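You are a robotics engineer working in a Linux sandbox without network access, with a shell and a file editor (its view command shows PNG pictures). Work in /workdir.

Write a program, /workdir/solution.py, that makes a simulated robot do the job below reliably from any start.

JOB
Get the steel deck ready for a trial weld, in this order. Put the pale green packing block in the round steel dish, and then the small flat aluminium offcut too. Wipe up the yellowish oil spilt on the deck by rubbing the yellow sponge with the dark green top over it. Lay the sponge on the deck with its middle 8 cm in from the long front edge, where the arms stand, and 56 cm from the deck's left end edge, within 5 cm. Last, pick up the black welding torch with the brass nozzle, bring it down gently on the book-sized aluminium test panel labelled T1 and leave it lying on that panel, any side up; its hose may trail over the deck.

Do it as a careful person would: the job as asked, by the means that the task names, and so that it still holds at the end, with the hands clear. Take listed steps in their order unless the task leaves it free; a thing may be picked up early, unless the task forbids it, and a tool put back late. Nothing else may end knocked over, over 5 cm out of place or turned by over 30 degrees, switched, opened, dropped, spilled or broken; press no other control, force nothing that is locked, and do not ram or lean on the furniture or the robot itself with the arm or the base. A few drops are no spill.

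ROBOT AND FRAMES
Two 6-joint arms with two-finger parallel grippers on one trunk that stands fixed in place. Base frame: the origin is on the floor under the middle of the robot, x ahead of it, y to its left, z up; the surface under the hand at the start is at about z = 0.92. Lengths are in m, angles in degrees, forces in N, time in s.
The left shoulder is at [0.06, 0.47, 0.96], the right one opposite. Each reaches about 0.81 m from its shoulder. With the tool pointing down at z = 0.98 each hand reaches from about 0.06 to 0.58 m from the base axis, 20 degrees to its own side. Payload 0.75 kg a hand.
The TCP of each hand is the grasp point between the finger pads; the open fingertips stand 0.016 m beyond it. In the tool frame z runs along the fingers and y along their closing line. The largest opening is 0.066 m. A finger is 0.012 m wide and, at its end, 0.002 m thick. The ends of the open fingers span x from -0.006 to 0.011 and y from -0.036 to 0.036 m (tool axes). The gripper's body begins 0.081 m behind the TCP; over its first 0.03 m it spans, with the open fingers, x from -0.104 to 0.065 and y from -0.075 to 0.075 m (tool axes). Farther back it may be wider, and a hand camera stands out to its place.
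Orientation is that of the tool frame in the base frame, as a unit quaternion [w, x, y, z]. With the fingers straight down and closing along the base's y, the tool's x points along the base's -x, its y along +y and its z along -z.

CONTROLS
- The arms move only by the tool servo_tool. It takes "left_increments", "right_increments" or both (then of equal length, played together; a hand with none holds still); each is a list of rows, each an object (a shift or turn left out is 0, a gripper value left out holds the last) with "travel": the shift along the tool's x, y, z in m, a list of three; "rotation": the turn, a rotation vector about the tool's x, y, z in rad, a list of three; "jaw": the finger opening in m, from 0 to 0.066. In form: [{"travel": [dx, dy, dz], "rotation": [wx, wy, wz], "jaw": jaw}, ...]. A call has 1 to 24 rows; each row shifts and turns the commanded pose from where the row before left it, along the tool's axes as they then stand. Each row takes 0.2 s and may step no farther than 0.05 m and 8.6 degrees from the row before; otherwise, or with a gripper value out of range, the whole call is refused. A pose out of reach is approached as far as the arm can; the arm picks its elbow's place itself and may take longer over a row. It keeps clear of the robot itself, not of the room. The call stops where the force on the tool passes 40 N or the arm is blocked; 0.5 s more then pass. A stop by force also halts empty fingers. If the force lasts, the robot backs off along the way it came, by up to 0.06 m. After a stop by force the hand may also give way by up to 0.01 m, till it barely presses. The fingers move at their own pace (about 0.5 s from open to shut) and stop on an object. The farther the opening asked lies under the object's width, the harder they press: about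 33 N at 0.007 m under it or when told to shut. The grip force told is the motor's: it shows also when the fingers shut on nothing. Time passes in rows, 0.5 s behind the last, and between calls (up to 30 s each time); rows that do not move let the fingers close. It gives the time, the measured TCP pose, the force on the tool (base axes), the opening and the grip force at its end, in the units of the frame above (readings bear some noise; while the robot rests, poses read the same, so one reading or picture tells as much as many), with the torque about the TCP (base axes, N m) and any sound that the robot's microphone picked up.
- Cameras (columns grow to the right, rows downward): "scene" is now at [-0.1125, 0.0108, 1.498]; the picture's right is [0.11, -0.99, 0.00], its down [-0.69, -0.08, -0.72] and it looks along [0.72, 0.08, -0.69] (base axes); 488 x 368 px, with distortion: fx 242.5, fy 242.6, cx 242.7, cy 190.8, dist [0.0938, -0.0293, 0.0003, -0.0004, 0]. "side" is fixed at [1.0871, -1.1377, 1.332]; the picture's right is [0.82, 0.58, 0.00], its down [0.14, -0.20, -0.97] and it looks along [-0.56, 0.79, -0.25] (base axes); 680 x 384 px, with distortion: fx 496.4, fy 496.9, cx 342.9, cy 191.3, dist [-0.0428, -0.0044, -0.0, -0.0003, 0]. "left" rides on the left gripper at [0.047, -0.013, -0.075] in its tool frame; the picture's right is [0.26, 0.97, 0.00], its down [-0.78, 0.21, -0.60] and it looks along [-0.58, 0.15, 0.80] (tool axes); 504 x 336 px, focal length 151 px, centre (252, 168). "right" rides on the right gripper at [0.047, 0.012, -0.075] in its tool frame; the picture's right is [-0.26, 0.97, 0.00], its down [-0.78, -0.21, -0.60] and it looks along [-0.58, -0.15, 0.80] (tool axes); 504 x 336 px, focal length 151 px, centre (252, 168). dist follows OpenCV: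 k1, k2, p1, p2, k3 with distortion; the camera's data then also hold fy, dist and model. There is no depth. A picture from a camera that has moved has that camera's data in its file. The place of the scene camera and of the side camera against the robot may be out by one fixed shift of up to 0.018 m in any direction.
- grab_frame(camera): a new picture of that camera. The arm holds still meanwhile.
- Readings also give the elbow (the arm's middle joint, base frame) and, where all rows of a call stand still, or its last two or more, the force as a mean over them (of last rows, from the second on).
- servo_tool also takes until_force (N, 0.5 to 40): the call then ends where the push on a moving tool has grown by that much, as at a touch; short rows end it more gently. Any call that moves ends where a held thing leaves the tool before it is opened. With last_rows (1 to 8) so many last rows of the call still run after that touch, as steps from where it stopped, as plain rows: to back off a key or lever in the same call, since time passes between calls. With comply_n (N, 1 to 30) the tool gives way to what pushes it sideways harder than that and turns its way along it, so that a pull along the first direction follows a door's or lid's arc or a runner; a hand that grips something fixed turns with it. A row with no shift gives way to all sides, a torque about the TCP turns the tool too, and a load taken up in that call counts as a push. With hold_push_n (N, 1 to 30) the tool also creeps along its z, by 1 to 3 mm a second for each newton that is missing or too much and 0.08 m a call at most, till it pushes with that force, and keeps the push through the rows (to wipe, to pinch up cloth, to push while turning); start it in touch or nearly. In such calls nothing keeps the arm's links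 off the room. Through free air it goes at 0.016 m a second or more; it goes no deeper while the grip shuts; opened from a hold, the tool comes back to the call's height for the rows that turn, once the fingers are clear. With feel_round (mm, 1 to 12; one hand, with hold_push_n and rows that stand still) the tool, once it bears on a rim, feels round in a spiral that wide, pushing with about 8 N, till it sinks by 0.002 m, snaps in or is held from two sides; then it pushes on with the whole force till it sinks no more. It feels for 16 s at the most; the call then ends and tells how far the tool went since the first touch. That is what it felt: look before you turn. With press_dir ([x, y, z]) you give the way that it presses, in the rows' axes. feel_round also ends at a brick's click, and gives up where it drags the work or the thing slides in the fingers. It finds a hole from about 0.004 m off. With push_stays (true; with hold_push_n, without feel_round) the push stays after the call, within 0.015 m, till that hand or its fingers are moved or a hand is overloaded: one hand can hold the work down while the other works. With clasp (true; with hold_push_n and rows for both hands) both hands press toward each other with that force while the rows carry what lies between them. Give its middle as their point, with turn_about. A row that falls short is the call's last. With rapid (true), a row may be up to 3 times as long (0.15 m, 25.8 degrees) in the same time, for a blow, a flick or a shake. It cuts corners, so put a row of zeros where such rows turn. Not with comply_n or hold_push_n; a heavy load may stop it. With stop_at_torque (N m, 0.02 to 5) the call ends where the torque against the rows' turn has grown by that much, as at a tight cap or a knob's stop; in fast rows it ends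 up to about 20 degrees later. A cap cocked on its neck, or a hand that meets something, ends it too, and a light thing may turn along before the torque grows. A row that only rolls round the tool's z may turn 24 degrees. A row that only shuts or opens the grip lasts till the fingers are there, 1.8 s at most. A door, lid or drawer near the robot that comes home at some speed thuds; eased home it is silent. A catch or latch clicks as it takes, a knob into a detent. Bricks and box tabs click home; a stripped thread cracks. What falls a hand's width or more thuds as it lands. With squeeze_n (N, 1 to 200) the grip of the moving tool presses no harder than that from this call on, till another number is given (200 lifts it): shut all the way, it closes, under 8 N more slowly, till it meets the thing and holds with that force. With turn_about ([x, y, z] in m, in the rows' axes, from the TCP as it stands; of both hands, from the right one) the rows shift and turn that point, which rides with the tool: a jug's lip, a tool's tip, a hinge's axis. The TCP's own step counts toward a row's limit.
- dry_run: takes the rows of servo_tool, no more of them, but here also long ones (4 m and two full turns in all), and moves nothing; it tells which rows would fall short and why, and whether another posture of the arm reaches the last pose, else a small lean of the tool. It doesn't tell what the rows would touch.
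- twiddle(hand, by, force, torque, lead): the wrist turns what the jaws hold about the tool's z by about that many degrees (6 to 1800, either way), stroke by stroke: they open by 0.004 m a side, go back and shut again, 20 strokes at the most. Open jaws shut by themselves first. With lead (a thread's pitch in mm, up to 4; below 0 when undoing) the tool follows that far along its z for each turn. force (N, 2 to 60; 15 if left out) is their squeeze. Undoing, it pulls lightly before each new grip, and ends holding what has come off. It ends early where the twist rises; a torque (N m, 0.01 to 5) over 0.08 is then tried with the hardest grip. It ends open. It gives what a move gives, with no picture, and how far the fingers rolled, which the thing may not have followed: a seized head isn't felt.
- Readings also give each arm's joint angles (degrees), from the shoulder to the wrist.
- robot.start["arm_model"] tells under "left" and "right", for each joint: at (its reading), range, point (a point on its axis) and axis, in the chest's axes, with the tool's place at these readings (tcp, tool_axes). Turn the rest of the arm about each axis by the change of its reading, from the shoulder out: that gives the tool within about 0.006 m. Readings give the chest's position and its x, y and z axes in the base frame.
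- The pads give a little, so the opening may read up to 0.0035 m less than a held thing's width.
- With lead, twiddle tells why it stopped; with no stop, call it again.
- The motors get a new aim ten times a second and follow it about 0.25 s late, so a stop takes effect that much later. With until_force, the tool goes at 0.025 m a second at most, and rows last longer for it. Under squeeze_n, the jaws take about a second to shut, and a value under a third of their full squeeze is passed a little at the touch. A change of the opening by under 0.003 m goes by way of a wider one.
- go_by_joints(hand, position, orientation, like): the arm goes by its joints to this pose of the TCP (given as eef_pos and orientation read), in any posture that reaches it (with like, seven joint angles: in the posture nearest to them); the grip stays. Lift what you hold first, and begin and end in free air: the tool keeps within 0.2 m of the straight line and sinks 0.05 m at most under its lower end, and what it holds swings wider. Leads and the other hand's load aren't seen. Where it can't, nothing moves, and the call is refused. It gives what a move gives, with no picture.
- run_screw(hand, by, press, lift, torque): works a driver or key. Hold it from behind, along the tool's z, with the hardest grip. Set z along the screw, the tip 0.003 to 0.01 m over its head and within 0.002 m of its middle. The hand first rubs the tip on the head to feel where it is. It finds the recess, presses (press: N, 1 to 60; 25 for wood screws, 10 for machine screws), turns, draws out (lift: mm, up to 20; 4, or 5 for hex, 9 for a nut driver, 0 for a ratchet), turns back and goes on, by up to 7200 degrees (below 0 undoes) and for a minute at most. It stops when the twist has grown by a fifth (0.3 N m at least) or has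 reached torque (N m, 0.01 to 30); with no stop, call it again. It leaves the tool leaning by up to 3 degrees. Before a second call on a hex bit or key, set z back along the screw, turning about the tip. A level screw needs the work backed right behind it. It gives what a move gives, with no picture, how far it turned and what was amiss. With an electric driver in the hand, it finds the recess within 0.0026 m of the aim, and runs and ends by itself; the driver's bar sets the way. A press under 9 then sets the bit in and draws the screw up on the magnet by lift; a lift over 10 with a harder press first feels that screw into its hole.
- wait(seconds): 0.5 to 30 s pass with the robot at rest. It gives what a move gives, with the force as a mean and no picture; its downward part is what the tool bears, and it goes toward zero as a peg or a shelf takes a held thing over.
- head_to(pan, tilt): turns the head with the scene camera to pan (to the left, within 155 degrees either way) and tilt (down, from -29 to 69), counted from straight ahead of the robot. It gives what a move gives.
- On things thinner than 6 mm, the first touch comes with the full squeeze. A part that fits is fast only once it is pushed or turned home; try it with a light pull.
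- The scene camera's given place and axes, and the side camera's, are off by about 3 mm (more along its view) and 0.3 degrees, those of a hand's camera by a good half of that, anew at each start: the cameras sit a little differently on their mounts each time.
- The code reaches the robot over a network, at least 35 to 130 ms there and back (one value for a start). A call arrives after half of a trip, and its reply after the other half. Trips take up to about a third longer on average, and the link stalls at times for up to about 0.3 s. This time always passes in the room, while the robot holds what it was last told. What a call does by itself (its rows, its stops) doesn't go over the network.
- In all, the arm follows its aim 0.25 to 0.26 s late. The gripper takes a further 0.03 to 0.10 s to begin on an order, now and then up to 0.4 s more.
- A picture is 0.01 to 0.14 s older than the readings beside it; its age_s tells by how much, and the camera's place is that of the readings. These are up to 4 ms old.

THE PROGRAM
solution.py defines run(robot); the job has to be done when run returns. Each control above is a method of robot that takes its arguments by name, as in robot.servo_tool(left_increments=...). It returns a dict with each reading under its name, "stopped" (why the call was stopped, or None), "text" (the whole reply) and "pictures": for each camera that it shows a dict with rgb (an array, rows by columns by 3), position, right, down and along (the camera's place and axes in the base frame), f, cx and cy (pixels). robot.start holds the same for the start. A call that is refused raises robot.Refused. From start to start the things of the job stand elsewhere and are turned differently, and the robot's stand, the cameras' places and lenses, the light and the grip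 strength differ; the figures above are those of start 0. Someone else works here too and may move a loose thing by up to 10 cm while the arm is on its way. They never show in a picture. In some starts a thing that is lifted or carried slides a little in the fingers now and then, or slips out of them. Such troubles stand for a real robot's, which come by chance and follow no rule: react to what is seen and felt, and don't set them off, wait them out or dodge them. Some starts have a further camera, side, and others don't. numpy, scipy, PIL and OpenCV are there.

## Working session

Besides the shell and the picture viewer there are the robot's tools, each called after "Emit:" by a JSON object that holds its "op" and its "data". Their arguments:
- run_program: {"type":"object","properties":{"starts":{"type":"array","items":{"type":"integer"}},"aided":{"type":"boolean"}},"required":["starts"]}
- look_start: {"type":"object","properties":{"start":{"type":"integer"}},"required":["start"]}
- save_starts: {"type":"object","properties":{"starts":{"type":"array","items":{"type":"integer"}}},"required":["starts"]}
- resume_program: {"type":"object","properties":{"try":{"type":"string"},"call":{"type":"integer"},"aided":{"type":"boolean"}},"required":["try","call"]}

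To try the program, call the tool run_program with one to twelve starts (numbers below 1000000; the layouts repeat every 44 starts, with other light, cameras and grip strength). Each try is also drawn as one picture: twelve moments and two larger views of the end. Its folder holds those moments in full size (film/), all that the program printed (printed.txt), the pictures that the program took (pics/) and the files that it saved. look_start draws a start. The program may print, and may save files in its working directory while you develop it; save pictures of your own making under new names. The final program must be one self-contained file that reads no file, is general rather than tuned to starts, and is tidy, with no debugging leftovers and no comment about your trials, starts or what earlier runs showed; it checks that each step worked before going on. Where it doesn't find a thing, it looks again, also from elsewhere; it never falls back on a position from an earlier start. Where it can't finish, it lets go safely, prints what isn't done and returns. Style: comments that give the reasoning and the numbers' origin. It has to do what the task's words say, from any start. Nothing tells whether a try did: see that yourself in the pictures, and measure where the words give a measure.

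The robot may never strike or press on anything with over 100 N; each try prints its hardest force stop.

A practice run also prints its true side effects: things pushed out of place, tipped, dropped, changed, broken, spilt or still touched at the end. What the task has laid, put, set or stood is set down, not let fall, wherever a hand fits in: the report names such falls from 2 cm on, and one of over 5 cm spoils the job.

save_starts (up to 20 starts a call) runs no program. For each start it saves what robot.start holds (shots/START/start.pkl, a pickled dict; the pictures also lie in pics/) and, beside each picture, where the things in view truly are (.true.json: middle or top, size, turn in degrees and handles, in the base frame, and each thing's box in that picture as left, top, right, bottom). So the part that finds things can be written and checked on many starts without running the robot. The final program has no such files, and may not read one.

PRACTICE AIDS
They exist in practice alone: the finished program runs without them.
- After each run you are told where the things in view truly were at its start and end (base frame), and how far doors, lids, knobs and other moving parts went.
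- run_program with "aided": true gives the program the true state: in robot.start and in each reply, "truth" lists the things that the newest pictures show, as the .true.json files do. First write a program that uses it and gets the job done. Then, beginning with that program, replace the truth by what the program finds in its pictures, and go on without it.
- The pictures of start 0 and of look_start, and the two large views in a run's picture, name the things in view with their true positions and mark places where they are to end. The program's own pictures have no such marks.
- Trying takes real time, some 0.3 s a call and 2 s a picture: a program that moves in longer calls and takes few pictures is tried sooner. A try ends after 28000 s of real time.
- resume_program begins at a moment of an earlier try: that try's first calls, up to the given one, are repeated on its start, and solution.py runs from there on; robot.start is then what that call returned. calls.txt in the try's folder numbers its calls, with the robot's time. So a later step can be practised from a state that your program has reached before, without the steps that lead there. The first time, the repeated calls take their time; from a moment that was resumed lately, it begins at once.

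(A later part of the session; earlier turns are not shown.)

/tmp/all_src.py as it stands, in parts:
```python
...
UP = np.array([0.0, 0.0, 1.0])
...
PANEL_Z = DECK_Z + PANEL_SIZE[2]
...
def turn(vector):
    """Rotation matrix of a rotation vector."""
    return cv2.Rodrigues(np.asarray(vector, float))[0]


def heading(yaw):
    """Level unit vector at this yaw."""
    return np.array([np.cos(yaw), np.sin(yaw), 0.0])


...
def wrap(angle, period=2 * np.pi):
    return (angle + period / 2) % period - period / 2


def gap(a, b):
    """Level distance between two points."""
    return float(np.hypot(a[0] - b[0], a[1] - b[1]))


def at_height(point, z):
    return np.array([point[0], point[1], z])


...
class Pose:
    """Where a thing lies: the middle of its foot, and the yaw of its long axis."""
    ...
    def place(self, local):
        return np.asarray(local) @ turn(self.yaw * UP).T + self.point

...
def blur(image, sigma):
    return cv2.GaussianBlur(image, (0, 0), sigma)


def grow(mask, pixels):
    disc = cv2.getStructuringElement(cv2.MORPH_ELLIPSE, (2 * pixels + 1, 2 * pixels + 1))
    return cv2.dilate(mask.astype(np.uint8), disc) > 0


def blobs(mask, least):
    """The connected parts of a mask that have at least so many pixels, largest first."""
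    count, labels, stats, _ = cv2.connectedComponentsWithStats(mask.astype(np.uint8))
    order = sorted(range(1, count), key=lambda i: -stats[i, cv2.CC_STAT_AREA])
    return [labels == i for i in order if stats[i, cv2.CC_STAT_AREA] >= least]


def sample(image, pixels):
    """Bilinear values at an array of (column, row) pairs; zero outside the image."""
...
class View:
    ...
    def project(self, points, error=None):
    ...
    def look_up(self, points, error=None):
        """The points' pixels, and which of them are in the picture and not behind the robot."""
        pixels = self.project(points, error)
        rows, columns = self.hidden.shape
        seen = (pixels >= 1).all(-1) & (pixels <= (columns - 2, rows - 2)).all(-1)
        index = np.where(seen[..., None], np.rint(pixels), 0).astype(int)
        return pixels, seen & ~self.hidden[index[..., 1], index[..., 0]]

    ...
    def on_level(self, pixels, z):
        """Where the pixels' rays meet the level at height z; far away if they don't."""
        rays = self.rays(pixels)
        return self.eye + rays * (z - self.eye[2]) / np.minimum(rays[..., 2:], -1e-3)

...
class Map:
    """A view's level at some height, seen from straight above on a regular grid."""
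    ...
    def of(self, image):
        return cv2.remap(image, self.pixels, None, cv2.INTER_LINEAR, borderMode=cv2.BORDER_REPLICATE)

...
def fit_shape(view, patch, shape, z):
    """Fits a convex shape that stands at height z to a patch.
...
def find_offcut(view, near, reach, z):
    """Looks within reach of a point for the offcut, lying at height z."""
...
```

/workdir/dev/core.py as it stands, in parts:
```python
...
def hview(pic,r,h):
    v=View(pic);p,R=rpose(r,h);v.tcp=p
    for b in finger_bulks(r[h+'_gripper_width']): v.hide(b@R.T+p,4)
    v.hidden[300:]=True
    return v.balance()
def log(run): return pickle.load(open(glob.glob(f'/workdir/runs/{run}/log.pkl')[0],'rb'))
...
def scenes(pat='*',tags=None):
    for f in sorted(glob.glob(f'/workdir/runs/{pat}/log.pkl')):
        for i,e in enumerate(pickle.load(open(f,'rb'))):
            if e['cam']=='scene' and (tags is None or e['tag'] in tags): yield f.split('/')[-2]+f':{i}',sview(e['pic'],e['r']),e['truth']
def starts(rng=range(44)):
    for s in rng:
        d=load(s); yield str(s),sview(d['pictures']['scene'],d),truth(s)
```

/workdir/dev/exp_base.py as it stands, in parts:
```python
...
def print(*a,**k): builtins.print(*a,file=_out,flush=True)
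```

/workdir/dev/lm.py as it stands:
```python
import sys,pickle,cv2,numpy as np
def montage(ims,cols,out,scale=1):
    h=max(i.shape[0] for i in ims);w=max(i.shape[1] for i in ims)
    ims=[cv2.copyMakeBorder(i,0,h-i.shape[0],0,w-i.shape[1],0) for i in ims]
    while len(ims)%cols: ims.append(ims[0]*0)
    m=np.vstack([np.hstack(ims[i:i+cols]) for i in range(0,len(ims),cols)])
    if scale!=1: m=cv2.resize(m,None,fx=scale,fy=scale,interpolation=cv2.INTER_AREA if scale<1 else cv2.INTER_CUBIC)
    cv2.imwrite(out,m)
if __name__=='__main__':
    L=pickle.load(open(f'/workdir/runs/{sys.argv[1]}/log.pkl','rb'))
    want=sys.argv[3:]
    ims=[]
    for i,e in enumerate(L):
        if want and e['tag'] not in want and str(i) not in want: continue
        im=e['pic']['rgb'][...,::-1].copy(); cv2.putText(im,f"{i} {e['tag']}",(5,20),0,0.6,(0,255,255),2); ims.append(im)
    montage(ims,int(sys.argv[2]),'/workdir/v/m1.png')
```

View /workdir/v/m1.png

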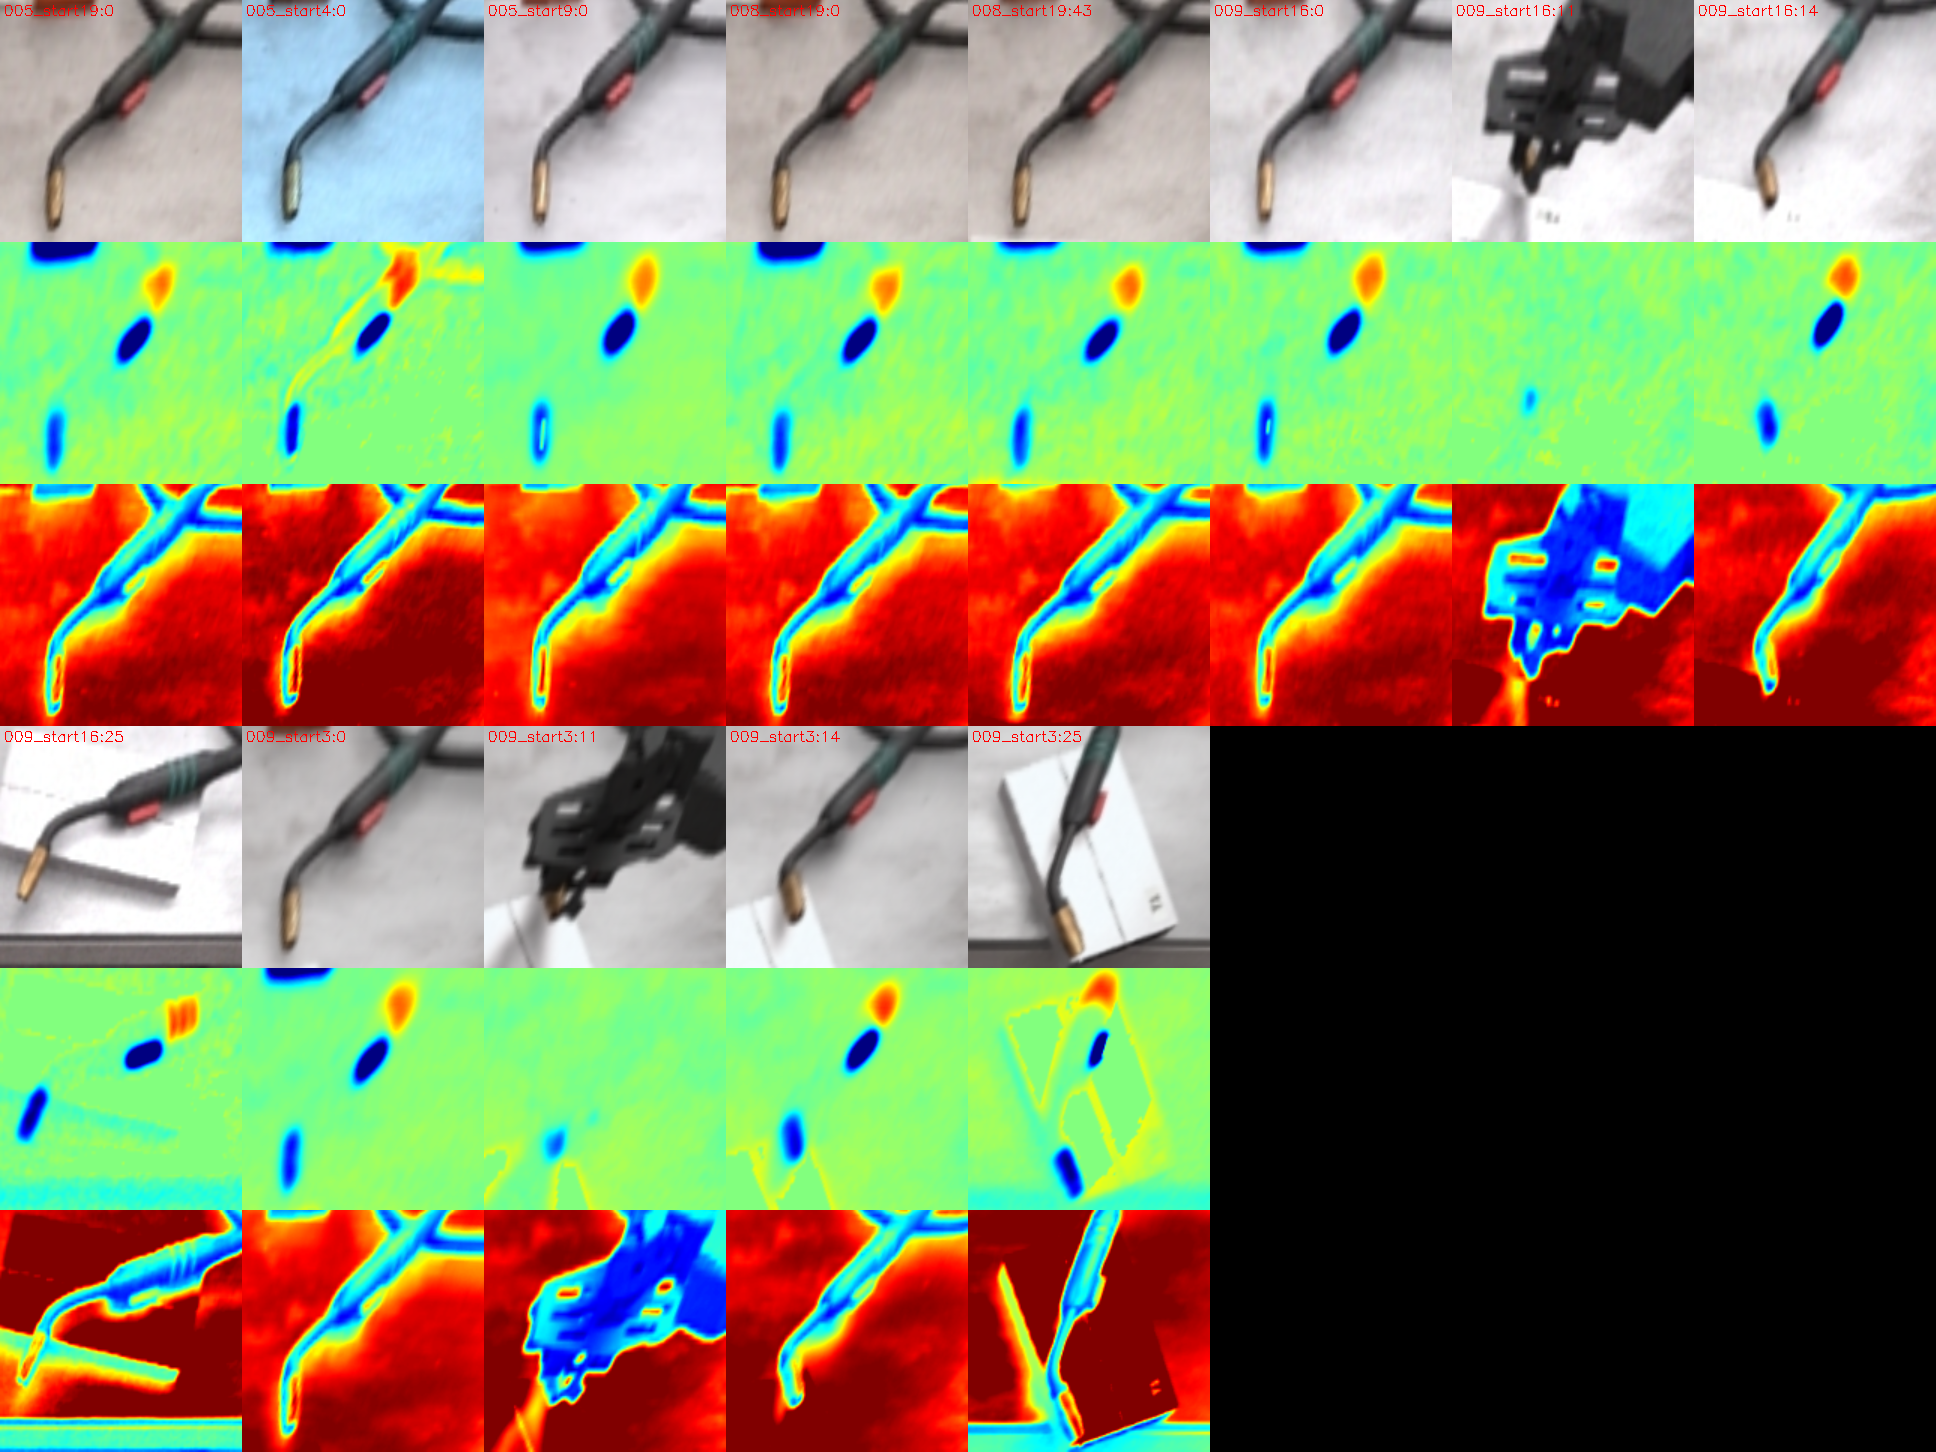

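```bash
cd /workdir && cat > src/p5_torch.py <<'EOF'
# ---------------------------------------------------------------- the torch

# The torch's pose is that of the teal rings on its handle, with the yaw toward the hose.
HANDLE_RADIUS = 0.018
HANDLE_RISE = 0.021                 # of its axis over what it lies on
NOZZLE_RADIUS = 0.011
NOZZLE_SHAPE = np.array([(x, r * np.cos(a), NOZZLE_RADIUS + r * np.sin(a))
                         for x, r in ((-0.028, 0.009), (0.0, NOZZLE_RADIUS), (0.028, 0.009))
                         for a in np.arange(8) * np.pi / 4])


def find_torch(view, z):
    """Teal rings on a thick dark bar that has a red trigger ahead of them: (score, pose)."""
    def strip(along, across):
        return np.array([(x, y, 0.0) for x in along for y in across])

    dark = np.clip((0.65 - view.light) / 0.25, 0, 1)
    red = np.clip((-view.green - 0.05) / 0.1, 0, 1) * (view.yellow < 0.08)
    bar = np.arange(-0.075, 0.036, 0.01)
    # Each cue: the picture, where on the torch it should be high, and what counts where that is hidden.
    cues = ((dark, strip(bar, (-0.014, -0.007, 0, 0.007, 0.014)), 0.7),
            (1 - dark, strip(bar, (-0.032, -0.024, 0.024, 0.032)), 0.5),
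            (0.3 + red, strip((-0.05, -0.04, -0.03), np.arange(-0.035, 0.036, 0.007)), 0.3))
    teal = (view.green > 0.045) & (view.yellow < 0.5 * view.green) & (view.light < 0.7) & ~view.hidden
    best = (0.0, None)
    for patch in blobs(grow(teal, 1 if view.tcp is None else 5), 25)[:12]:
        pixels = np.argwhere(patch & teal)[:, ::-1]
        middle = np.average(pixels, axis=0, weights=view.green[patch & teal])
        spot = view.on_level(middle, z + HANDLE_RISE)
        if gap(spot, (0.5, 0.0)) > 0.7 or np.ptp(view.on_level(pixels, z + HANDLE_RISE), axis=0).max() < 0.01:
            continue
        for yaw in np.radians(np.arange(0, 360, 3)):
            spots = spot + np.arange(-0.012, 0.0121, 0.0015)[:, None] * heading(yaw + np.pi / 2)
            score = 1.0
            for image, local, unknown in cues:
                where, seen = view.look_up(spots[:, None] + local @ turn(yaw * UP).T)
                score = score * np.where(seen, sample(image.astype(np.float32), where), unknown).mean(1)
            if score.max() > best[0]:
                # What shows of the rings is their upper side, which places them along the handle.
                axis = Pose(at_height(spots[score.argmax()], z), yaw)
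                along = axis.local(view.on_level(middle, z + HANDLE_RISE + 0.75 * HANDLE_RADIUS))[0]
                best = (float(score.max()), Pose(axis.place((along, 0, 0)), yaw))
    return best


def find_nozzle(view, torch, z):
    """The brass piece about 0.2 m ahead of the rings, with its yaw toward the handle; or None."""
    brass = (view.green < -0.04) & (view.yellow > 0.05) & ~view.hidden
    reach = 1 if view.tcp is None else 4        # closes the highlight that runs along it
    for patch in blobs(~grow(~grow(brass, reach), reach), 12 if view.tcp is None else 150):
        along, across, _ = torch.local(view.on_level(np.argwhere(patch).mean(0)[::-1], z + NOZZLE_RADIUS))
        if -0.25 < along < -0.15 and abs(across) < 0.08:
            overlap, pose, _ = fit_shape(view, patch, NOZZLE_SHAPE, z)
            if overlap > 0.4:
                return Pose(pose.point, torch.yaw + wrap(pose.yaw - torch.yaw, np.pi))
    return None


EOF
cat > dev/t14.py <<'EOF'
from core import *
import time
for n,v,T in list(scenes('*',['home','end','pulled']))+list(starts()):
    g=np.array(T['welding torch']['handles'][0]) if 'welding torch' in T else np.zeros(3)
    z=.92 if g[2]<.952 else .942
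    t=time.time();s,p=find_torch(v,z);t=time.time()-t
    nz=p and find_nozzle(v,p,z)
    print(n,round(s,2),p and (((p.point-g)[:2]*1000).round().tolist(),round(np.degrees(wrap(p.yaw)))),nz and (((nz.point-T['gas nozzle']['centre'])[:2]*1000).round().tolist(),round(np.degrees(wrap(nz.yaw)))),round(t,2))
print()
for f in ['005_start19','005_start4','005_start9','008_start19','009_start16','009_start3']:
    for i,e in enumerate(log(f)):
        if e['cam']=='scene' or e['tag'] not in('t0','t1','t2','noz','pulled'): continue
        v=hview(e['pic'],e['r'],e['cam']);T=e['truth'];g=np.array(T['welding torch']['handles'][0])
        t=time.time();s,p=find_torch(v,.92);t=time.time()-t
        nz=find_nozzle(v,Pose(g,np.radians(-44)),.92)
        print(f,i,e['tag'],v.tcp,round(s,2),p and (((p.point-g)[:2]*1000).round().tolist(),round(np.degrees(wrap(p.yaw)))),nz and (((nz.point-T['gas nozzle']['centre'])[:2]*1000).round().tolist(),round(np.degrees(wrap(nz.yaw)))),round(t,2))
EOF
cd dev && python3 t14.py
```

```text
005_start19:0 0.28 ([15.0, -20.0], -54) ([11.0, -7.0], -3) 0.12
005_start4:0 0.26 ([-30.0, 51.0], 132) None 0.48Traceback (most recent call last):
  File "/workdir/dev/t14.py", line 8, in <module>
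    print(n,round(s,2),p and (((p.point-g)[:2]*1000).round().tolist(),round(np.degrees(wrap(p.yaw)))),nz and (((nz.point-T['gas nozzle']['centre'])[:2]*1000).round().tolist(),round(np.degrees(wrap(nz.yaw)))),round(t,2))
                                                                                                                         ~^^^^^^^^^^^^^^
KeyError: 'gas nozzle'
```

```bash
cd /workdir && python3 - <<'EOF'
s=open('src/p5_torch.py').read()
s=s.replace('''            (0.3 + red,''','''            (0.5 + dark / 2, strip(np.arange(-0.15, -0.09, 0.01), (-0.004, 0, 0.004)), 0.9),
            (0.3 + red,''')
s=s.replace('''        pixels = np.argwhere(patch & teal)[:, ::-1]
        middle = np.average(pixels, axis=0, weights=view.green[patch & teal])
''','''        pixels = np.argwhere(patch & teal & (view.green > 0.6 * view.green[patch & teal].max()))[:, ::-1]
        middle = pixels.mean(0)
''')
s=s.replace("dark = np.clip((0.65 - view.light) / 0.25, 0, 1)","dark = np.clip((0.65 - view.light) / 0.25, 0, 1) * (view.green > -0.1)")
open('src/p5_torch.py','w').write(s)
s=open('dev/t14.py').read()
s=s.replace("T['gas nozzle']['centre']","T.get('gas nozzle',{'centre':[0,0,0]})['centre']")
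open('dev/t14.py','w').write(s)
EOF
cd dev && python3 t14.py
```

```text
005_start19:0 0.2 ([13.0, -22.0], -48) ([11.0, -7.0], -3) 0.14
005_start4:0 0.24 ([-28.0, 53.0], 129) None 0.61
005_start9:0 0.23 ([20.0, -22.0], -48) ([560.0, -109.0], -2) 0.21
006_start4:0 0.26 ([-32.0, 53.0], 129) None 0.69
006_start4:15 0.24 ([212.0, -56.0], 96) None 0.55
007_start19:0 0.2 ([13.0, -22.0], -48) ([11.0, -7.0], -3) 0.14
008_start19:0 0.22 ([14.0, -15.0], -45) ([11.0, -7.0], -1) 0.14
008_start19:43 0.22 ([16.0, -18.0], -45) ([12.0, -7.0], -1) 0.07
009_start16:0 0.22 ([24.0, -22.0], -48) ([21.0, -7.0], -4) 0.28
009_start16:11 0.1 ([-266.0, 910.0], -129) None 0.06
009_start16:14 0.24 ([26.0, -16.0], -36) ([52.0, -13.0], 13) 0.19
009_start16:25 0.33 ([5.0, -18.0], -75) ([10.0, -5.0], -24) 0.27
009_start3:0 0.18 ([19.0, -18.0], -48) ([18.0, -2.0], 2) 0.29
009_start3:11 0.13 ([-289.0, 948.0], -135) None 0.15
009_start3:14 0.25 ([30.0, -14.0], -42) ([52.0, -21.0], 6) 0.22
009_start3:25 0.2 ([19.0, -4.0], -21) ([9.0, -2.0], 22) 0.22
0 0.0 None None 0.0
1 0.0 None None 0.0
2 0.14 ([-392.0, 939.0], -135) None 0.14
3 0.15 ([26.0, -24.0], 15) None 0.2
4 0.15 ([-379.0, 940.0], -132) None 0.32
5 0.03 ([-340.0, 154.0], 63) None 0.07
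6 0.03 ([-342.0, -26.0], -165) None 0.07
7 0.05 ([-323.0, 12.0], -87) None 0.12
8 0.0 None None 0.0
9 0.22 ([22.0, -25.0], -48) ([561.0, -109.0], -2) 0.14
10 0.18 ([21.0, -25.0], -48) ([15.0, -9.0], 2) 0.14
11 0.06 ([-367.0, 48.0], -165) None 0.07
12 0.21 ([20.0, -29.0], -48) ([607.0, -266.0], 0) 0.14
13 0.03 ([-433.0, 101.0], -18) None 0.07
14 0.15 ([-377.0, 933.0], -132) None 0.21
15 0.0 None None 0.0
16 0.1 ([-327.0, 84.0], 147) None 0.07
17 0.15 ([-260.0, 1066.0], 45) None 0.07
18 0.16 ([19.0, -15.0], -45) ([16.0, -5.0], 0) 0.28
19 0.22 ([14.0, -12.0], -45) ([12.0, -8.0], -1) 0.07
20 0.04 ([-374.0, 142.0], 15) None 0.07
21 0.0 None None 0.0
22 0.0 None None 0.0
23 0.18 ([17.0, -15.0], -45) ([14.0, -4.0], -3) 0.21
24 0.14 ([-260.0, 1046.0], -132) None 0.14
25 0.15 ([-376.0, 922.0], -129) None 0.14
26 0.0 None None 0.0
27 0.17 ([33.0, -25.0], -45) ([24.0, -11.0], 1) 0.21
28 0.05 ([-453.0, 99.0], -3) None 0.07
29 0.03 ([-443.0, 173.0], 18) None 0.07
30 0.2 ([23.0, -10.0], -45) ([19.0, -1.0], 2) 0.14
31 0.02 ([-338.0, 144.0], 21) None 0.06
32 0.06 ([-341.0, 220.0], 147) None 0.08
33 0.0 None None 0.0
34 0.0 None None 0.0
35 0.04 ([-391.0, 196.0], -84) None 0.08
36 0.2 ([16.0, -12.0], -45) ([14.0, -3.0], -1) 0.29
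37 0.04 ([-381.0, -46.0], -144) None 0.08
38 0.09 ([-322.0, 43.0], -153) None 0.08
39 0.04 ([-348.0, 55.0], -93) None 0.08
40 0.07 ([-316.0, 95.0], -165) None 0.08
41 0.05 ([-363.0, 36.0], -129) None 0.08
42 0.03 ([-423.0, 85.0], -24) None 0.07
43 0.0 None None 0.0

005_start19 12 t1 [ 0.587 -0.341  1.07 ] 0.28 ([13.0, -5.0], -48) None 0.06
005_start19 13 t2 [ 0.639 -0.324  1.02 ] 0.26 ([9.0, -6.0], -48) None 0.06
005_start4 12 t1 [ 0.586 -0.439  1.068] 0.25 ([-12.0, -1.0], -45) None 0.06
005_start4 13 t2 [ 0.639 -0.423  1.019] 0.23 ([-6.0, -1.0], -48) None 0.06
005_start9 12 t1 [ 0.588 -0.19   1.066] 0.3 ([3.0, -5.0], -51) None 0.06
005_start9 13 t2 [ 0.64  -0.171  1.017] 0.25 ([3.0, -6.0], -51) None 0.06
008_start19 33 t0 [ 0.68  -0.367  0.994] 0.32 ([8.0, -5.0], -48) None 0.06
008_start19 34 t0 [ 0.708 -0.366  0.949] 0.2 ([6.0, -8.0], -51) None 0.05
008_start19 35 t0 [ 0.708 -0.367  0.945] 0.16 ([-1.0, -15.0], -66) None 0.05
009_start16 6 noz [ 0.604 -0.151  0.966] 0.0 None ([0.0, 1.0], 3) 0.0
009_start16 7 noz [ 0.605 -0.149  0.942] 0.0 None ([6.0, 3.0], 2) 0.0
009_start16 8 noz [ 0.605 -0.149  0.941] 0.0 None ([3.0, 4.0], 2) 0.0
009_start16 9 noz [ 0.59  -0.155  0.955] 0.0 None ([2.0, 3.0], 4) 0.0
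009_start16 10 noz [ 0.497 -0.185  0.971] 0.0 None ([19.0, -3.0], 14) 0.0
009_start16 12 pulled [ 0.493 -0.187  0.958] 0.09 ([106.0, -60.0], -15) ([7.0, 3.0], 9) 0.06
009_start16 13 pulled [ 0.496 -0.184  1.037] 0.12 ([80.0, -39.0], 39) ([15.0, 7.0], 7) 0.05
009_start16 15 t0 [ 0.635 -0.277  0.974] 0.24 ([15.0, -4.0], -42) None 0.05
009_start16 16 t0 [ 0.667 -0.279  0.953] 0.18 ([12.0, -2.0], -39) None 0.06
009_start16 17 t0 [ 0.667 -0.28   0.952] 0.15 ([18.0, -6.0], -39) None 0.06
009_start3 6 noz [ 0.602 -0.352  0.967] 0.0 None ([-3.0, -3.0], -1) 0.0
009_start3 7 noz [ 0.606 -0.351  0.936] 0.0 None ([1.0, -4.0], 0) 0.0
009_start3 8 noz [ 0.605 -0.346  0.936] 0.0 None ([1.0, -4.0], -2) 0.0
009_start3 9 noz [ 0.587 -0.353  0.954] 0.0 None ([1.0, -3.0], 1) 0.0
009_start3 10 noz [ 0.491 -0.354  0.969] 0.0 None ([3.0, -4.0], 3) 0.0
009_start3 12 pulled [ 0.489 -0.354  0.962] 0.0 None ([7.0, -5.0], 3) 0.0
009_start3 13 pulled [ 0.491 -0.352  1.037] 0.0 None ([4.0, 1.0], 1) 0.0
009_start3 15 t0 [ 0.631 -0.441  0.978] 0.27 ([2.0, -12.0], -45) None 0.06
009_start3 16 t0 [ 0.653 -0.457  0.936] 0.09 ([68.0, -15.0], 90) None 0.06
009_start3 17 t0 [ 0.654 -0.456  0.936] 0.1 ([68.0, -14.0], 90) None 0.06
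```

```bash
cd /workdir && python3 - <<'EOF'
s=open('src/p5_torch.py').read()
a=s.index('def find_torch'); b=s.index('def find_nozzle')
s=s[:a]+'''def teal_spots(view, z):
    """The middles, in pixels, of the few most teal patches on the deck."""
    rows, columns = np.indices(view.hidden.shape)
    x, y, _ = np.moveaxis(view.on_level(np.stack([columns, rows], -1), z), 2, 0)
    plausible = (view.yellow < 0.5 * view.green) & (view.light < 0.7) & ~view.hidden & (np.hypot(x - 0.5, y) < 0.7)
    teal = blur(view.green * plausible, 1 if view.tcp is None else 4)       # merges the three rings
    for _ in range(4):
        peak = np.unravel_index(teal.argmax(), teal.shape)
        if teal[peak] < 0.025:
            return
        patch = next(patch for patch in blobs(teal > 0.6 * teal[peak], 1) if patch[peak])
        yield np.argwhere(patch).mean(0)[::-1]
        teal[grow(patch, 6)] = 0


def find_torch(view, z):
    """Teal rings on a thick dark bar that has a red trigger ahead of them: (score, pose)."""
    def strip(along, across):
        return np.array([(x, y, 0.0) for x in along for y in across])

    dark = np.clip((0.65 - view.light) / 0.25, 0, 1) * (view.green > -0.1)
    red = np.clip((-view.green - 0.05) / 0.1, 0, 1) * (view.yellow < 0.08)
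    bar = np.arange(-0.075, 0.036, 0.01)
    # Each cue: a picture, where on the torch it should be high, and what counts where that is hidden.
    cues = ((dark, strip(bar, (-0.014, -0.007, 0, 0.007, 0.014)), 0.7),                     # handle
            (1 - dark, strip(bar, (-0.032, -0.024, 0.024, 0.032)), 0.5),                    # deck beside it
            (0.5 + dark / 2, strip(np.arange(-0.15, -0.09, 0.01), (-0.004, 0, 0.004)), 0.9),    # neck
            (0.4 + 6 * red, strip((-0.055, -0.045, -0.035), np.arange(-0.035, 0.036, 0.007)), 0.4))    # trigger
    best = (0.0, None)
    for middle in teal_spots(view, z + HANDLE_RISE):
        spot = view.on_level(middle, z + HANDLE_RISE)
        for yaw in np.radians(np.arange(0, 360, 3)):
            spots = spot + np.arange(-0.012, 0.0121, 0.0015)[:, None] * heading(yaw + np.pi / 2)
            score = 1.0
            for image, local, unknown in cues:
                pixels, seen = view.look_up(spots[:, None] + local @ turn(yaw * UP).T)
                score = score * np.minimum(np.where(seen, sample(image, pixels), unknown).mean(1), 1.0)
            if score.max() > best[0]:
                # What shows of the rings is their upper side, which places them along the handle.
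                axis = Pose(at_height(spots[score.argmax()], z), yaw)
                along = axis.local(view.on_level(middle, z + HANDLE_RISE + 0.75 * HANDLE_RADIUS))[0]
                best = (float(score.max()), Pose(axis.place((along, 0, 0)), yaw))
    return best


'''+s[b:]
open('src/p5_torch.py','w').write(s)
EOF
cd dev && python3 t14.py | grep -v ' 0.0 None None' | grep -v noz
```

```text
005_start19:0 0.5 ([16.0, -19.0], -45) ([11.0, -7.0], -3) 0.21
005_start4:0 0.43 ([21.0, -21.0], -48) ([22.0, -4.0], -2) 0.26
005_start9:0 0.49 ([20.0, -23.0], -48) ([560.0, -109.0], -2) 0.2
006_start4:0 0.41 ([22.0, -21.0], -48) ([21.0, -4.0], -3) 0.26
006_start4:15 0.41 ([22.0, -21.0], -48) ([21.0, -4.0], -3) 0.26
007_start19:0 0.5 ([16.0, -19.0], -45) ([11.0, -7.0], -3) 0.2
008_start19:0 0.51 ([14.0, -16.0], -45) ([11.0, -7.0], -1) 0.2
008_start19:43 0.58 ([15.0, -18.0], -45) ([12.0, -7.0], -1) 0.24
009_start16:0 0.55 ([23.0, -23.0], -48) ([21.0, -7.0], -4) 0.26
009_start16:11 0.16 ([-234.0, 948.0], -129) None 0.14
009_start16:14 0.48 ([26.0, -17.0], -36) ([52.0, -13.0], 13) 0.26
009_start16:25 0.62 ([5.0, -18.0], -75) ([10.0, -5.0], -24) 0.26
009_start3:0 0.47 ([19.0, -18.0], -48) ([18.0, -2.0], 2) 0.26
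009_start3:11 0.17 ([-293.0, 944.0], -135) None 0.14
009_start3:14 0.5 ([30.0, -16.0], -42) ([52.0, -21.0], 6) 0.2
009_start3:25 0.48 ([20.0, -4.0], -21) ([9.0, -2.0], 22) 0.2
2 0.2 ([-321.0, 1009.0], 45) None 0.2
3 0.39 ([21.0, -16.0], -48) ([19.0, -1.0], -2) 0.25
4 0.19 ([-379.0, 940.0], -132) None 0.3
6 0.11 ([-306.0, 13.0], -156) ([18.0, -2.0], 178) 0.15
7 0.06 ([-325.0, 48.0], -87) None 0.18
9 0.51 ([22.0, -25.0], -48) ([561.0, -109.0], -2) 0.13
10 0.48 ([19.0, -25.0], -48) ([15.0, -9.0], 2) 0.19
11 0.08 ([-365.0, 45.0], -162) None 0.08
12 0.55 ([20.0, -29.0], -48) ([607.0, -266.0], 0) 0.19
13 0.07 ([-443.0, 117.0], 0) None 0.12
14 0.21 ([-278.0, 1039.0], 48) None 0.19
15 0.05 ([-353.0, 107.0], -81) None 0.09
16 0.15 ([-326.0, 94.0], 144) None 0.15
17 0.19 ([-260.0, 1067.0], 45) None 0.21
18 0.43 ([20.0, -13.0], -42) ([16.0, -5.0], 0) 0.29
19 0.52 ([15.0, -10.0], -42) ([12.0, -8.0], -1) 0.09
20 0.18 ([-275.0, 1036.0], -126) None 0.15
22 0.19 ([-277.0, 1040.0], 48) None 0.14
23 0.47 ([18.0, -16.0], -45) ([14.0, -4.0], -3) 0.2
24 0.19 ([-370.0, 923.0], -129) None 0.13
25 0.2 ([-276.0, 1041.0], 48) None 0.25
27 0.45 ([31.0, -27.0], -48) ([24.0, -11.0], 1) 0.25
28 0.06 ([-450.0, 101.0], -9) None 0.07
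29 0.19 ([-273.0, 1030.0], 45) None 0.26
30 0.49 ([23.0, -10.0], -45) ([19.0, -1.0], 2) 0.26
32 0.08 ([-344.0, 217.0], 153) None 0.08
35 0.05 ([-411.0, 177.0], -18) None 0.14
36 0.51 ([18.0, -12.0], -45) ([14.0, -3.0], -1) 0.27
37 0.06 ([-380.0, -47.0], -144) None 0.09
38 0.12 ([-321.0, 42.0], -150) None 0.15
39 0.2 ([-256.0, 1064.0], 48) None 0.2
42 0.04 ([-428.0, 108.0], 18) None 0.14
43 0.2 ([-271.0, 1044.0], 48) None 0.14

005_start19 12 t1 [ 0.587 -0.341  1.07 ] 0.65 ([13.0, -4.0], -48) None 0.06
005_start19 13 t2 [ 0.639 -0.324  1.02 ] 0.74 ([8.0, -6.0], -48) None 0.06
005_start4 12 t1 [ 0.586 -0.439  1.068] 0.6 ([-11.0, -1.0], -48) None 0.06
005_start4 13 t2 [ 0.639 -0.423  1.019] 0.7 ([-17.0, 13.0], -45) None 0.1
005_start9 12 t1 [ 0.588 -0.19   1.066] 0.64 ([4.0, -4.0], -51) None 0.05
005_start9 13 t2 [ 0.64  -0.171  1.017] 0.68 ([3.0, -5.0], -51) None 0.05
008_start19 33 t0 [ 0.68  -0.367  0.994] 0.76 ([8.0, -7.0], -48) None 0.06
008_start19 34 t0 [ 0.708 -0.366  0.949] 0.48 ([-8.0, 4.0], -57) None 0.2
008_start19 35 t0 [ 0.708 -0.367  0.945] 0.4 ([-2.0, -15.0], -72) None 0.12
009_start16 12 pulled [ 0.493 -0.187  0.958] 0.13 ([102.0, -59.0], -15) ([7.0, 3.0], 9) 0.06
009_start16 13 pulled [ 0.496 -0.184  1.037] 0.16 ([50.0, -10.0], -27) ([15.0, 7.0], 7) 0.06
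009_start16 15 t0 [ 0.635 -0.277  0.974] 0.61 ([16.0, -3.0], -39) None 0.06
009_start16 16 t0 [ 0.667 -0.279  0.953] 0.62 ([-1.0, 9.0], -33) None 0.21
009_start16 17 t0 [ 0.667 -0.28   0.952] 0.2 ([18.0, -5.0], -39) None 0.06
009_start3 12 pulled [ 0.489 -0.354  0.962] 0.0 None ([7.0, -5.0], 3) 0.01
009_start3 13 pulled [ 0.491 -0.352  1.037] 0.0 None ([4.0, 1.0], 1) 0.01
009_start3 15 t0 [ 0.631 -0.441  0.978] 0.65 ([3.0, -13.0], -48) None 0.14
009_start3 16 t0 [ 0.653 -0.457  0.936] 0.13 ([25.0, -12.0], 45) None 0.1
009_start3 17 t0 [ 0.654 -0.456  0.936] 0.14 ([-10.0, 5.0], 162) None 0.1
```

```bash
cd /workdir && python3 - <<'EOF'
s=open('src/p5_torch.py').read()
a=s.index('def teal_spots'); b=s.index('def find_torch')
s=s[:a]+'''def teal_spots(view, z):
    """The middles of the few most teal patches at this height."""
    level = Map(view, (0.55, 0.0, z), (0.4, 0.65), 0.002)
    plausible = (view.yellow < 0.5 * view.green) & (view.light < 0.7)
    teal = blur(level.of(blur(view.green * plausible, 0.8)) * level.seen, 3)      # merges the three rings
    for _ in range(4):
        peak = np.unravel_index(teal.argmax(), teal.shape)
        if teal[peak] < 0.02:
            return
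        patch = next(patch for patch in blobs(teal > 0.6 * teal[peak], 1) if patch[peak])
        yield level.points[patch].mean(0)
        teal[grow(patch, 12)] = 0


'''+s[b:]
s=s.replace('''    for middle in teal_spots(view, z + HANDLE_RISE):
        spot = view.on_level(middle, z + HANDLE_RISE)
''','''    # What shows of the rings is their upper side. That places them along the handle,
    # while the ray through their middle goes on to meet the handle's axis.
    for upper in teal_spots(view, z + HANDLE_RISE + 0.75 * HANDLE_RADIUS):
        spot = view.on_level(view.project(upper), z + HANDLE_RISE)
''')
s=s.replace('''                # What shows of the rings is their upper side, which places them along the handle.
                axis = Pose(at_height(spots[score.argmax()], z), yaw)
                along = axis.local(view.on_level(middle, z + HANDLE_RISE + 0.75 * HANDLE_RADIUS))[0]
                best = (float(score.max()), Pose(axis.place((along, 0, 0)), yaw))
''','''                axis = Pose(at_height(spots[score.argmax()], z), yaw)
                best = (float(score.max()), Pose(axis.place((axis.local(upper)[0], 0, 0)), yaw))
''')
open('src/p5_torch.py','w').write(s)
EOF
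cd dev && python3 t14.py | grep -v ' 0.0 None None' | grep -v noz | awk '($1 ~ /^[0-9]+$/ && $2<0.21){next} {print}'
cat > t15.py <<'EOF'
from core import *
import time
for n,v,T in list(scenes('*',['home']))+list(starts()):
    if n[:3] in('006','007','008'): continue
    c=np.array(T['aluminium offcut']['centre']);P=np.array(T['aluminium test panel']['centre'])
    if not v.look_up(c[None])[1][0]: continue
    t=time.time();s,p=find_offcut(v,P,.13,PANEL_Z);t=time.time()-t
    print(n,round(s,2),((p.point-c)[:2]*1000).round().tolist(),round(np.degrees(wrap(p.yaw-np.radians(T['aluminium offcut']['yaw']),np.pi))),round(t,1),end=' | ')
print()
for f in ['005_start19','005_start4','005_start9','006_start4','008_start19']:
    for i,e in enumerate(log(f)):
        if e['cam']=='scene' or e['tag'] not in('p1','p2','p3','p4','p5','b1','b2','o1','o2','o3','hover'): continue
        v=hview(e['pic'],e['r'],e['cam']);T=e['truth'];c=np.array(T['aluminium offcut']['centre'])
        if gap(c,v.tcp)>.2 or c[2]<.94: continue
        t=time.time();s,p=find_offcut(v,c+(.02,-.02,0),.1,PANEL_Z);t=time.time()-t
        print(f,i,e['tag'],((v.tcp-c)*1000).round(),round(s,2),((p.point-c)[:2]*1000).round().tolist(),round(np.degrees(wrap(p.yaw-np.radians(T['aluminium offcut']['yaw']),np.pi))),round(t,1))
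EOF
python3 t15.py
```

```text
005_start19:0 0.5 ([16.0, -19.0], -45) ([11.0, -7.0], -3) 0.18
005_start4:0 0.41 ([22.0, -20.0], -48) ([22.0, -4.0], -2) 0.29
005_start9:0 0.49 ([20.0, -24.0], -48) ([560.0, -109.0], -2) 0.29
006_start4:0 0.37 ([24.0, -20.0], -51) ([21.0, -4.0], -3) 0.28
006_start4:15 0.38 ([24.0, -20.0], -51) ([21.0, -4.0], -3) 0.28
007_start19:0 0.5 ([16.0, -19.0], -45) ([11.0, -7.0], -3) 0.15
008_start19:0 0.51 ([13.0, -17.0], -45) ([11.0, -7.0], -1) 0.15
008_start19:43 0.58 ([16.0, -17.0], -45) ([12.0, -7.0], -1) 0.1
009_start16:0 0.55 ([23.0, -22.0], -48) ([21.0, -7.0], -4) 0.29
009_start16:11 0.14 ([-269.0, 911.0], -132) None 0.1
009_start16:14 0.48 ([27.0, -17.0], -36) ([52.0, -13.0], 13) 0.29
009_start16:25 0.62 ([5.0, -18.0], -75) ([10.0, -5.0], -24) 0.16
009_start3:0 0.47 ([19.0, -17.0], -48) ([18.0, -2.0], 2) 0.27
009_start3:11 0.18 ([-224.0, 1009.0], 45) None 0.2
009_start3:14 0.5 ([29.0, -15.0], -42) ([52.0, -21.0], 6) 0.2
009_start3:25 0.46 ([20.0, -4.0], -21) ([9.0, -2.0], 22) 0.25
2 0.21 ([-315.0, 1016.0], 45) None 0.22
3 0.39 ([23.0, -14.0], -45) ([19.0, -1.0], -2) 0.22
4 0.21 ([113.0, -5.0], -135) None 0.28
9 0.51 ([22.0, -24.0], -48) ([561.0, -109.0], -2) 0.16
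10 0.48 ([22.0, -23.0], -45) ([15.0, -9.0], 2) 0.16
12 0.54 ([19.0, -29.0], -48) ([607.0, -266.0], 0) 0.16
14 0.21 ([-287.0, 1030.0], 48) None 0.16
18 0.42 ([20.0, -14.0], -42) ([16.0, -5.0], 0) 0.27
19 0.52 ([15.0, -10.0], -42) ([12.0, -8.0], -1) 0.1
23 0.47 ([18.0, -15.0], -45) ([14.0, -4.0], -3) 0.2
27 0.46 ([32.0, -24.0], -45) ([24.0, -11.0], 1) 0.29
30 0.48 ([24.0, -11.0], -45) ([19.0, -1.0], 2) 0.16
36 0.52 ([18.0, -12.0], -45) ([14.0, -3.0], -1) 0.27

005_start19 12 t1 [ 0.587 -0.341  1.07 ] 0.67 ([14.0, -6.0], -48) None 0.07
005_start19 13 t2 [ 0.639 -0.324  1.02 ] 0.64 ([8.0, -10.0], -51) None 0.07
005_start4 12 t1 [ 0.586 -0.439  1.068] 0.59 ([-10.0, -3.0], -48) None 0.07
005_start4 13 t2 [ 0.639 -0.423  1.019] 0.64 ([-3.0, -2.0], -48) None 0.07
005_start9 12 t1 [ 0.588 -0.19   1.066] 0.64 ([5.0, -6.0], -51) None 0.07
005_start9 13 t2 [ 0.64  -0.171  1.017] 0.6 ([2.0, -10.0], -54) None 0.07
008_start19 33 t0 [ 0.68  -0.367  0.994] 0.77 ([11.0, -8.0], -48) None 0.08
008_start19 34 t0 [ 0.708 -0.366  0.949] 0.37 ([12.0, -12.0], -57) None 0.07
008_start19 35 t0 [ 0.708 -0.367  0.945] 0.28 ([8.0, -17.0], -66) None 0.07
009_start16 12 pulled [ 0.493 -0.187  0.958] 0.12 ([111.0, -68.0], -12) ([7.0, 3.0], 9) 0.12
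009_start16 13 pulled [ 0.496 -0.184  1.037] 0.16 ([84.0, -38.0], 42) ([15.0, 7.0], 7) 0.07
009_start16 15 t0 [ 0.635 -0.277  0.974] 0.52 ([17.0, -10.0], -42) None 0.07
009_start16 16 t0 [ 0.667 -0.279  0.953] 0.21 ([21.0, -8.0], -39) None 0.07
009_start16 17 t0 [ 0.667 -0.28   0.952] 0.18 ([25.0, -10.0], -42) None 0.08
009_start3 12 pulled [ 0.489 -0.354  0.962] 0.0 None ([7.0, -5.0], 3) 0.02
009_start3 13 pulled [ 0.491 -0.352  1.037] 0.0 None ([4.0, 1.0], 1) 0.02
009_start3 15 t0 [ 0.631 -0.441  0.978] 0.65 ([6.0, -15.0], -45) None 0.07
009_start3 16 t0 [ 0.653 -0.457  0.936] 0.13 ([74.0, -22.0], 87) None 0.06
009_start3 17 t0 [ 0.654 -0.456  0.936] 0.14 ([69.0, -16.0], 90) None 0.06
005_start19:0 0.48 [16.0, -175.0] -87 2.2 | 005_start4:0 0.48 [12.0, -5.0] -2 2.2 | 005_start9:0 0.46 [-13.0, 156.0] 9 2.2 | 009_start16:0 0.48 [-93.0, 67.0] 1 2.2 | 009_start3:0 0.49 [-125.0, -87.0] -2 2.2 | 0 0.46 [16.0, 154.0] -4 2.2 | 1 0.51 [-15.0, -170.0] -90 2.2 | 3 0.48 [-141.0, 69.0] 1 2.2 | 4 0.47 [-84.0, 151.0] -80 2.2 | 5 0.55 [-33.0, 155.0] 0 2.2 | 6 0.44 [-149.0, 87.0] 85 2.2 | 7 0.47 [18.0, -14.0] -1 2.2 | 8 0.46 [31.0, -154.0] 89 2.2 | 9 0.45 [-16.0, 154.0] 12 2.2 | 10 0.48 [1.0, 164.0] 9 2.2 | 11 0.48 [49.0, -106.0] 1 2.2 | 12 0.46 [-65.0, 80.0] 77 2.2 | 13 0.55 [-76.0, 141.0] 0 2.2 | 14 0.46 [-100.0, -4.0] 22 2.1 | 15 0.48 [-29.0, 147.0] 2 2.3 | 17 0.49 [13.0, -167.0] -90 2.2 | 18 0.47 [6.0, -6.0] -2 2.2 | 19 0.47 [23.0, 17.0] -84 2.2 | 20 0.48 [-102.0, -4.0] 20 2.2 | 21 0.49 [-145.0, -74.0] -89 2.3 | 22 0.52 [-161.0, 43.0] -90 2.2 | 23 0.49 [-115.0, 107.0] 3 2.2 | 24 0.51 [5.0, -171.0] 89 2.2 | 25 0.49 [-38.0, 159.0] 1 2.3 | 26 0.49 [8.0, -8.0] 1 2.2 | 27 0.5 [-132.0, 124.0] -14 2.3 | 28 0.48 [-173.0, 12.0] -88 2.3 | 29 0.46 [-156.0, 185.0] -30 2.3 | 30 0.45 [-121.0, 67.0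] 3 2.4 | 31 0.46 [136.0, 63.0] 2 2.2 | 32 0.44 [-61.0, 167.0] -4 2.2 | 33 0.48 [16.0, 163.0] -87 2.2 | 34 0.52 [-153.0, -6.0] -86 2.3 | 35 0.48 [-91.0, 146.0] -2 2.2 | 36 0.54 [7.0, -6.0] -4 2.2 | 37 0.44 [-110.0, 12.0] -1 2.3 | 38 0.47 [-42.0, -103.0] 0 2.2 | 39 0.5 [-45.0, 144.0] -1 2.3 | 40 0.5 [-99.0, 50.0] 2 2.2 | 41 0.47 [-176.0, -46.0] 30 2.3 | 42 0.49 [-110.0, 129.0] -18 2.3 | 43 0.53 [-194.0, 149.0] -88 2.2 | 
005_start19 2 p1 [-25. -54. 157.] 0.56 [3.0, 7.0] -3 1.0
005_start19 3 p2 [-22. -49.  99.] 0.54 [19.0, -16.0] -90 1.0
005_start19 4 p3 [-23. -48.  95.] 0.56 [20.0, -16.0] 87 1.0
005_start19 5 p4 [-23. -48.  95.] 0.59 [2.0, 3.0] 0 1.0
005_start19 6 p5 [-21. -47.  90.] 0.59 [4.0, 6.0] -3 1.1
005_start19 7 b1 [  -8. -110.   96.] 0.56 [3.0, 5.0] -3 1.1
005_start19 8 b2 [  -5. -110.   61.] 0.55 [3.0, 4.0] -3 1.1
005_start19 9 o2 [-1. -3. 58.] 0.58 [1.0, 6.0] 0 1.0
005_start19 10 o3 [ 2.  0. 48.] 0.58 [0.0, 4.0] 0 1.0
005_start19 11 o1 [ 1. -0. 88.] 0.59 [-1.0, 6.0] -3 1.1
005_start4 2 p1 [ 26.  42. 156.] 0.57 [-10.0, -4.0] -2 1.0
005_start4 3 p2 [ 30.  45. 100.] 0.58 [-7.0, -5.0] 1 1.1
005_start4 4 p3 [30. 45. 97.] 0.49 [9.0, 34.0] 1 1.0
005_start4 5 p4 [31. 44. 97.] 0.39 [-69.0, 30.0] -2 1.1
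005_start4 6 p5 [32. 46. 92.] 0.65 [-6.0, -6.0] 1 1.1
005_start4 7 b1 [ 24. 104.  97.] 0.44 [81.0, 94.0] -83 1.1
005_start4 8 b2 [ 26. 106.  61.] 0.45 [78.0, 81.0] -83 1.1
005_start4 9 o2 [ 1.  3. 53.] 0.57 [-3.0, -5.0] -2 1.1
005_start4 10 o3 [ 0.  1. 42.] 0.58 [-2.0, -5.0] 1 1.0
005_start4 11 o1 [-1.  1. 87.] 0.54 [-4.0, -3.0] -2 1.0
005_start9 2 p1 [ 34.  37. 152.] 0.6 [-8.0, 7.0] -3 1.0
005_start9 3 p2 [37. 42. 83.] 0.62 [-8.0, 6.0] -3 1.1
005_start9 4 p3 [37. 43. 81.] 0.53 [-7.0, 5.0] -3 1.0
005_start9 5 p4 [35. 42. 82.] 0.56 [-51.0, -42.0] 87 1.0
005_start9 6 p5 [36. 43. 84.] 0.56 [-6.0, 6.0] 0 1.0
005_start9 7 b1 [ 36. 102.  91.] 0.42 [39.0, 39.0] -3 1.1
005_start9 8 b2 [ 35. 104.  49.] 0.51 [83.0, 74.0] -87 1.2
005_start9 9 o2 [ 2.  6. 45.] 0.59 [51.0, -70.0] -3 1.0
005_start9 10 o3 [ 1.  3. 33.] 0.57 [50.0, -70.0] -3 1.0
005_start9 11 o1 [ 0.  1. 80.] 0.59 [-15.0, -44.0] 0 1.0
006_start4 1 hover [ 25. 106.  49.] 0.47 [77.0, 75.0] -83 1.0
006_start4 8 hover [ 1. -0. 50.] 0.55 [-2.0, -3.0] -2 1.0
008_start19 1 hover [  -6. -110.   50.] 0.56 [6.0, 4.0] -3 1.0
008_start19 4 hover [  -7. -112.   47.] 0.54 [6.0, 3.0] -3 1.0
008_start19 7 hover [ -10. -111.   47.] 0.53 [6.0, 3.0] -2 1.0
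008_start19 10 hover [  -7. -111.   52.] 0.55 [3.0, 2.0] -2 1.0
```

```bash
cd /workdir/dev && cat > t16.py <<'EOF'
from core import *
ims=[]
def add(n,v,c):
    m=Map(v,at_height(c,.948),(.07,.07),.0006)
    l=np.log(m.of(v.light)+.01); l=l-np.median(l[90:140,90:140])
    a=np.uint8(np.clip(l*400+170,0,255))[::-1,::-1].copy(); a[~m.seen[::-1,::-1]]=60
    a=cv2.cvtColor(a,cv2.COLOR_GRAY2BGR);cv2.putText(a,n,(3,15),0,.45,(0,0,255),1);ims.append(a)
for n,v,T in list(scenes('00[59]*',['home']))+list(starts([7,18,26])): add(n,v,T['aluminium offcut']['centre'])
for f in ['005_start19','005_start4','005_start9']:
    for i,e in enumerate(log(f)):
        if e['tag'] in('p1','p2','p3','p4','b1','o1','o2','o3'): add(f[4:]+e['tag'],hview(e['pic'],e['r'],e['cam']),e['truth']['aluminium offcut']['centre'])
montage(ims,8,'/workdir/v/m1.png')
EOF
python3 t16.py
```

```text
(no output)
```

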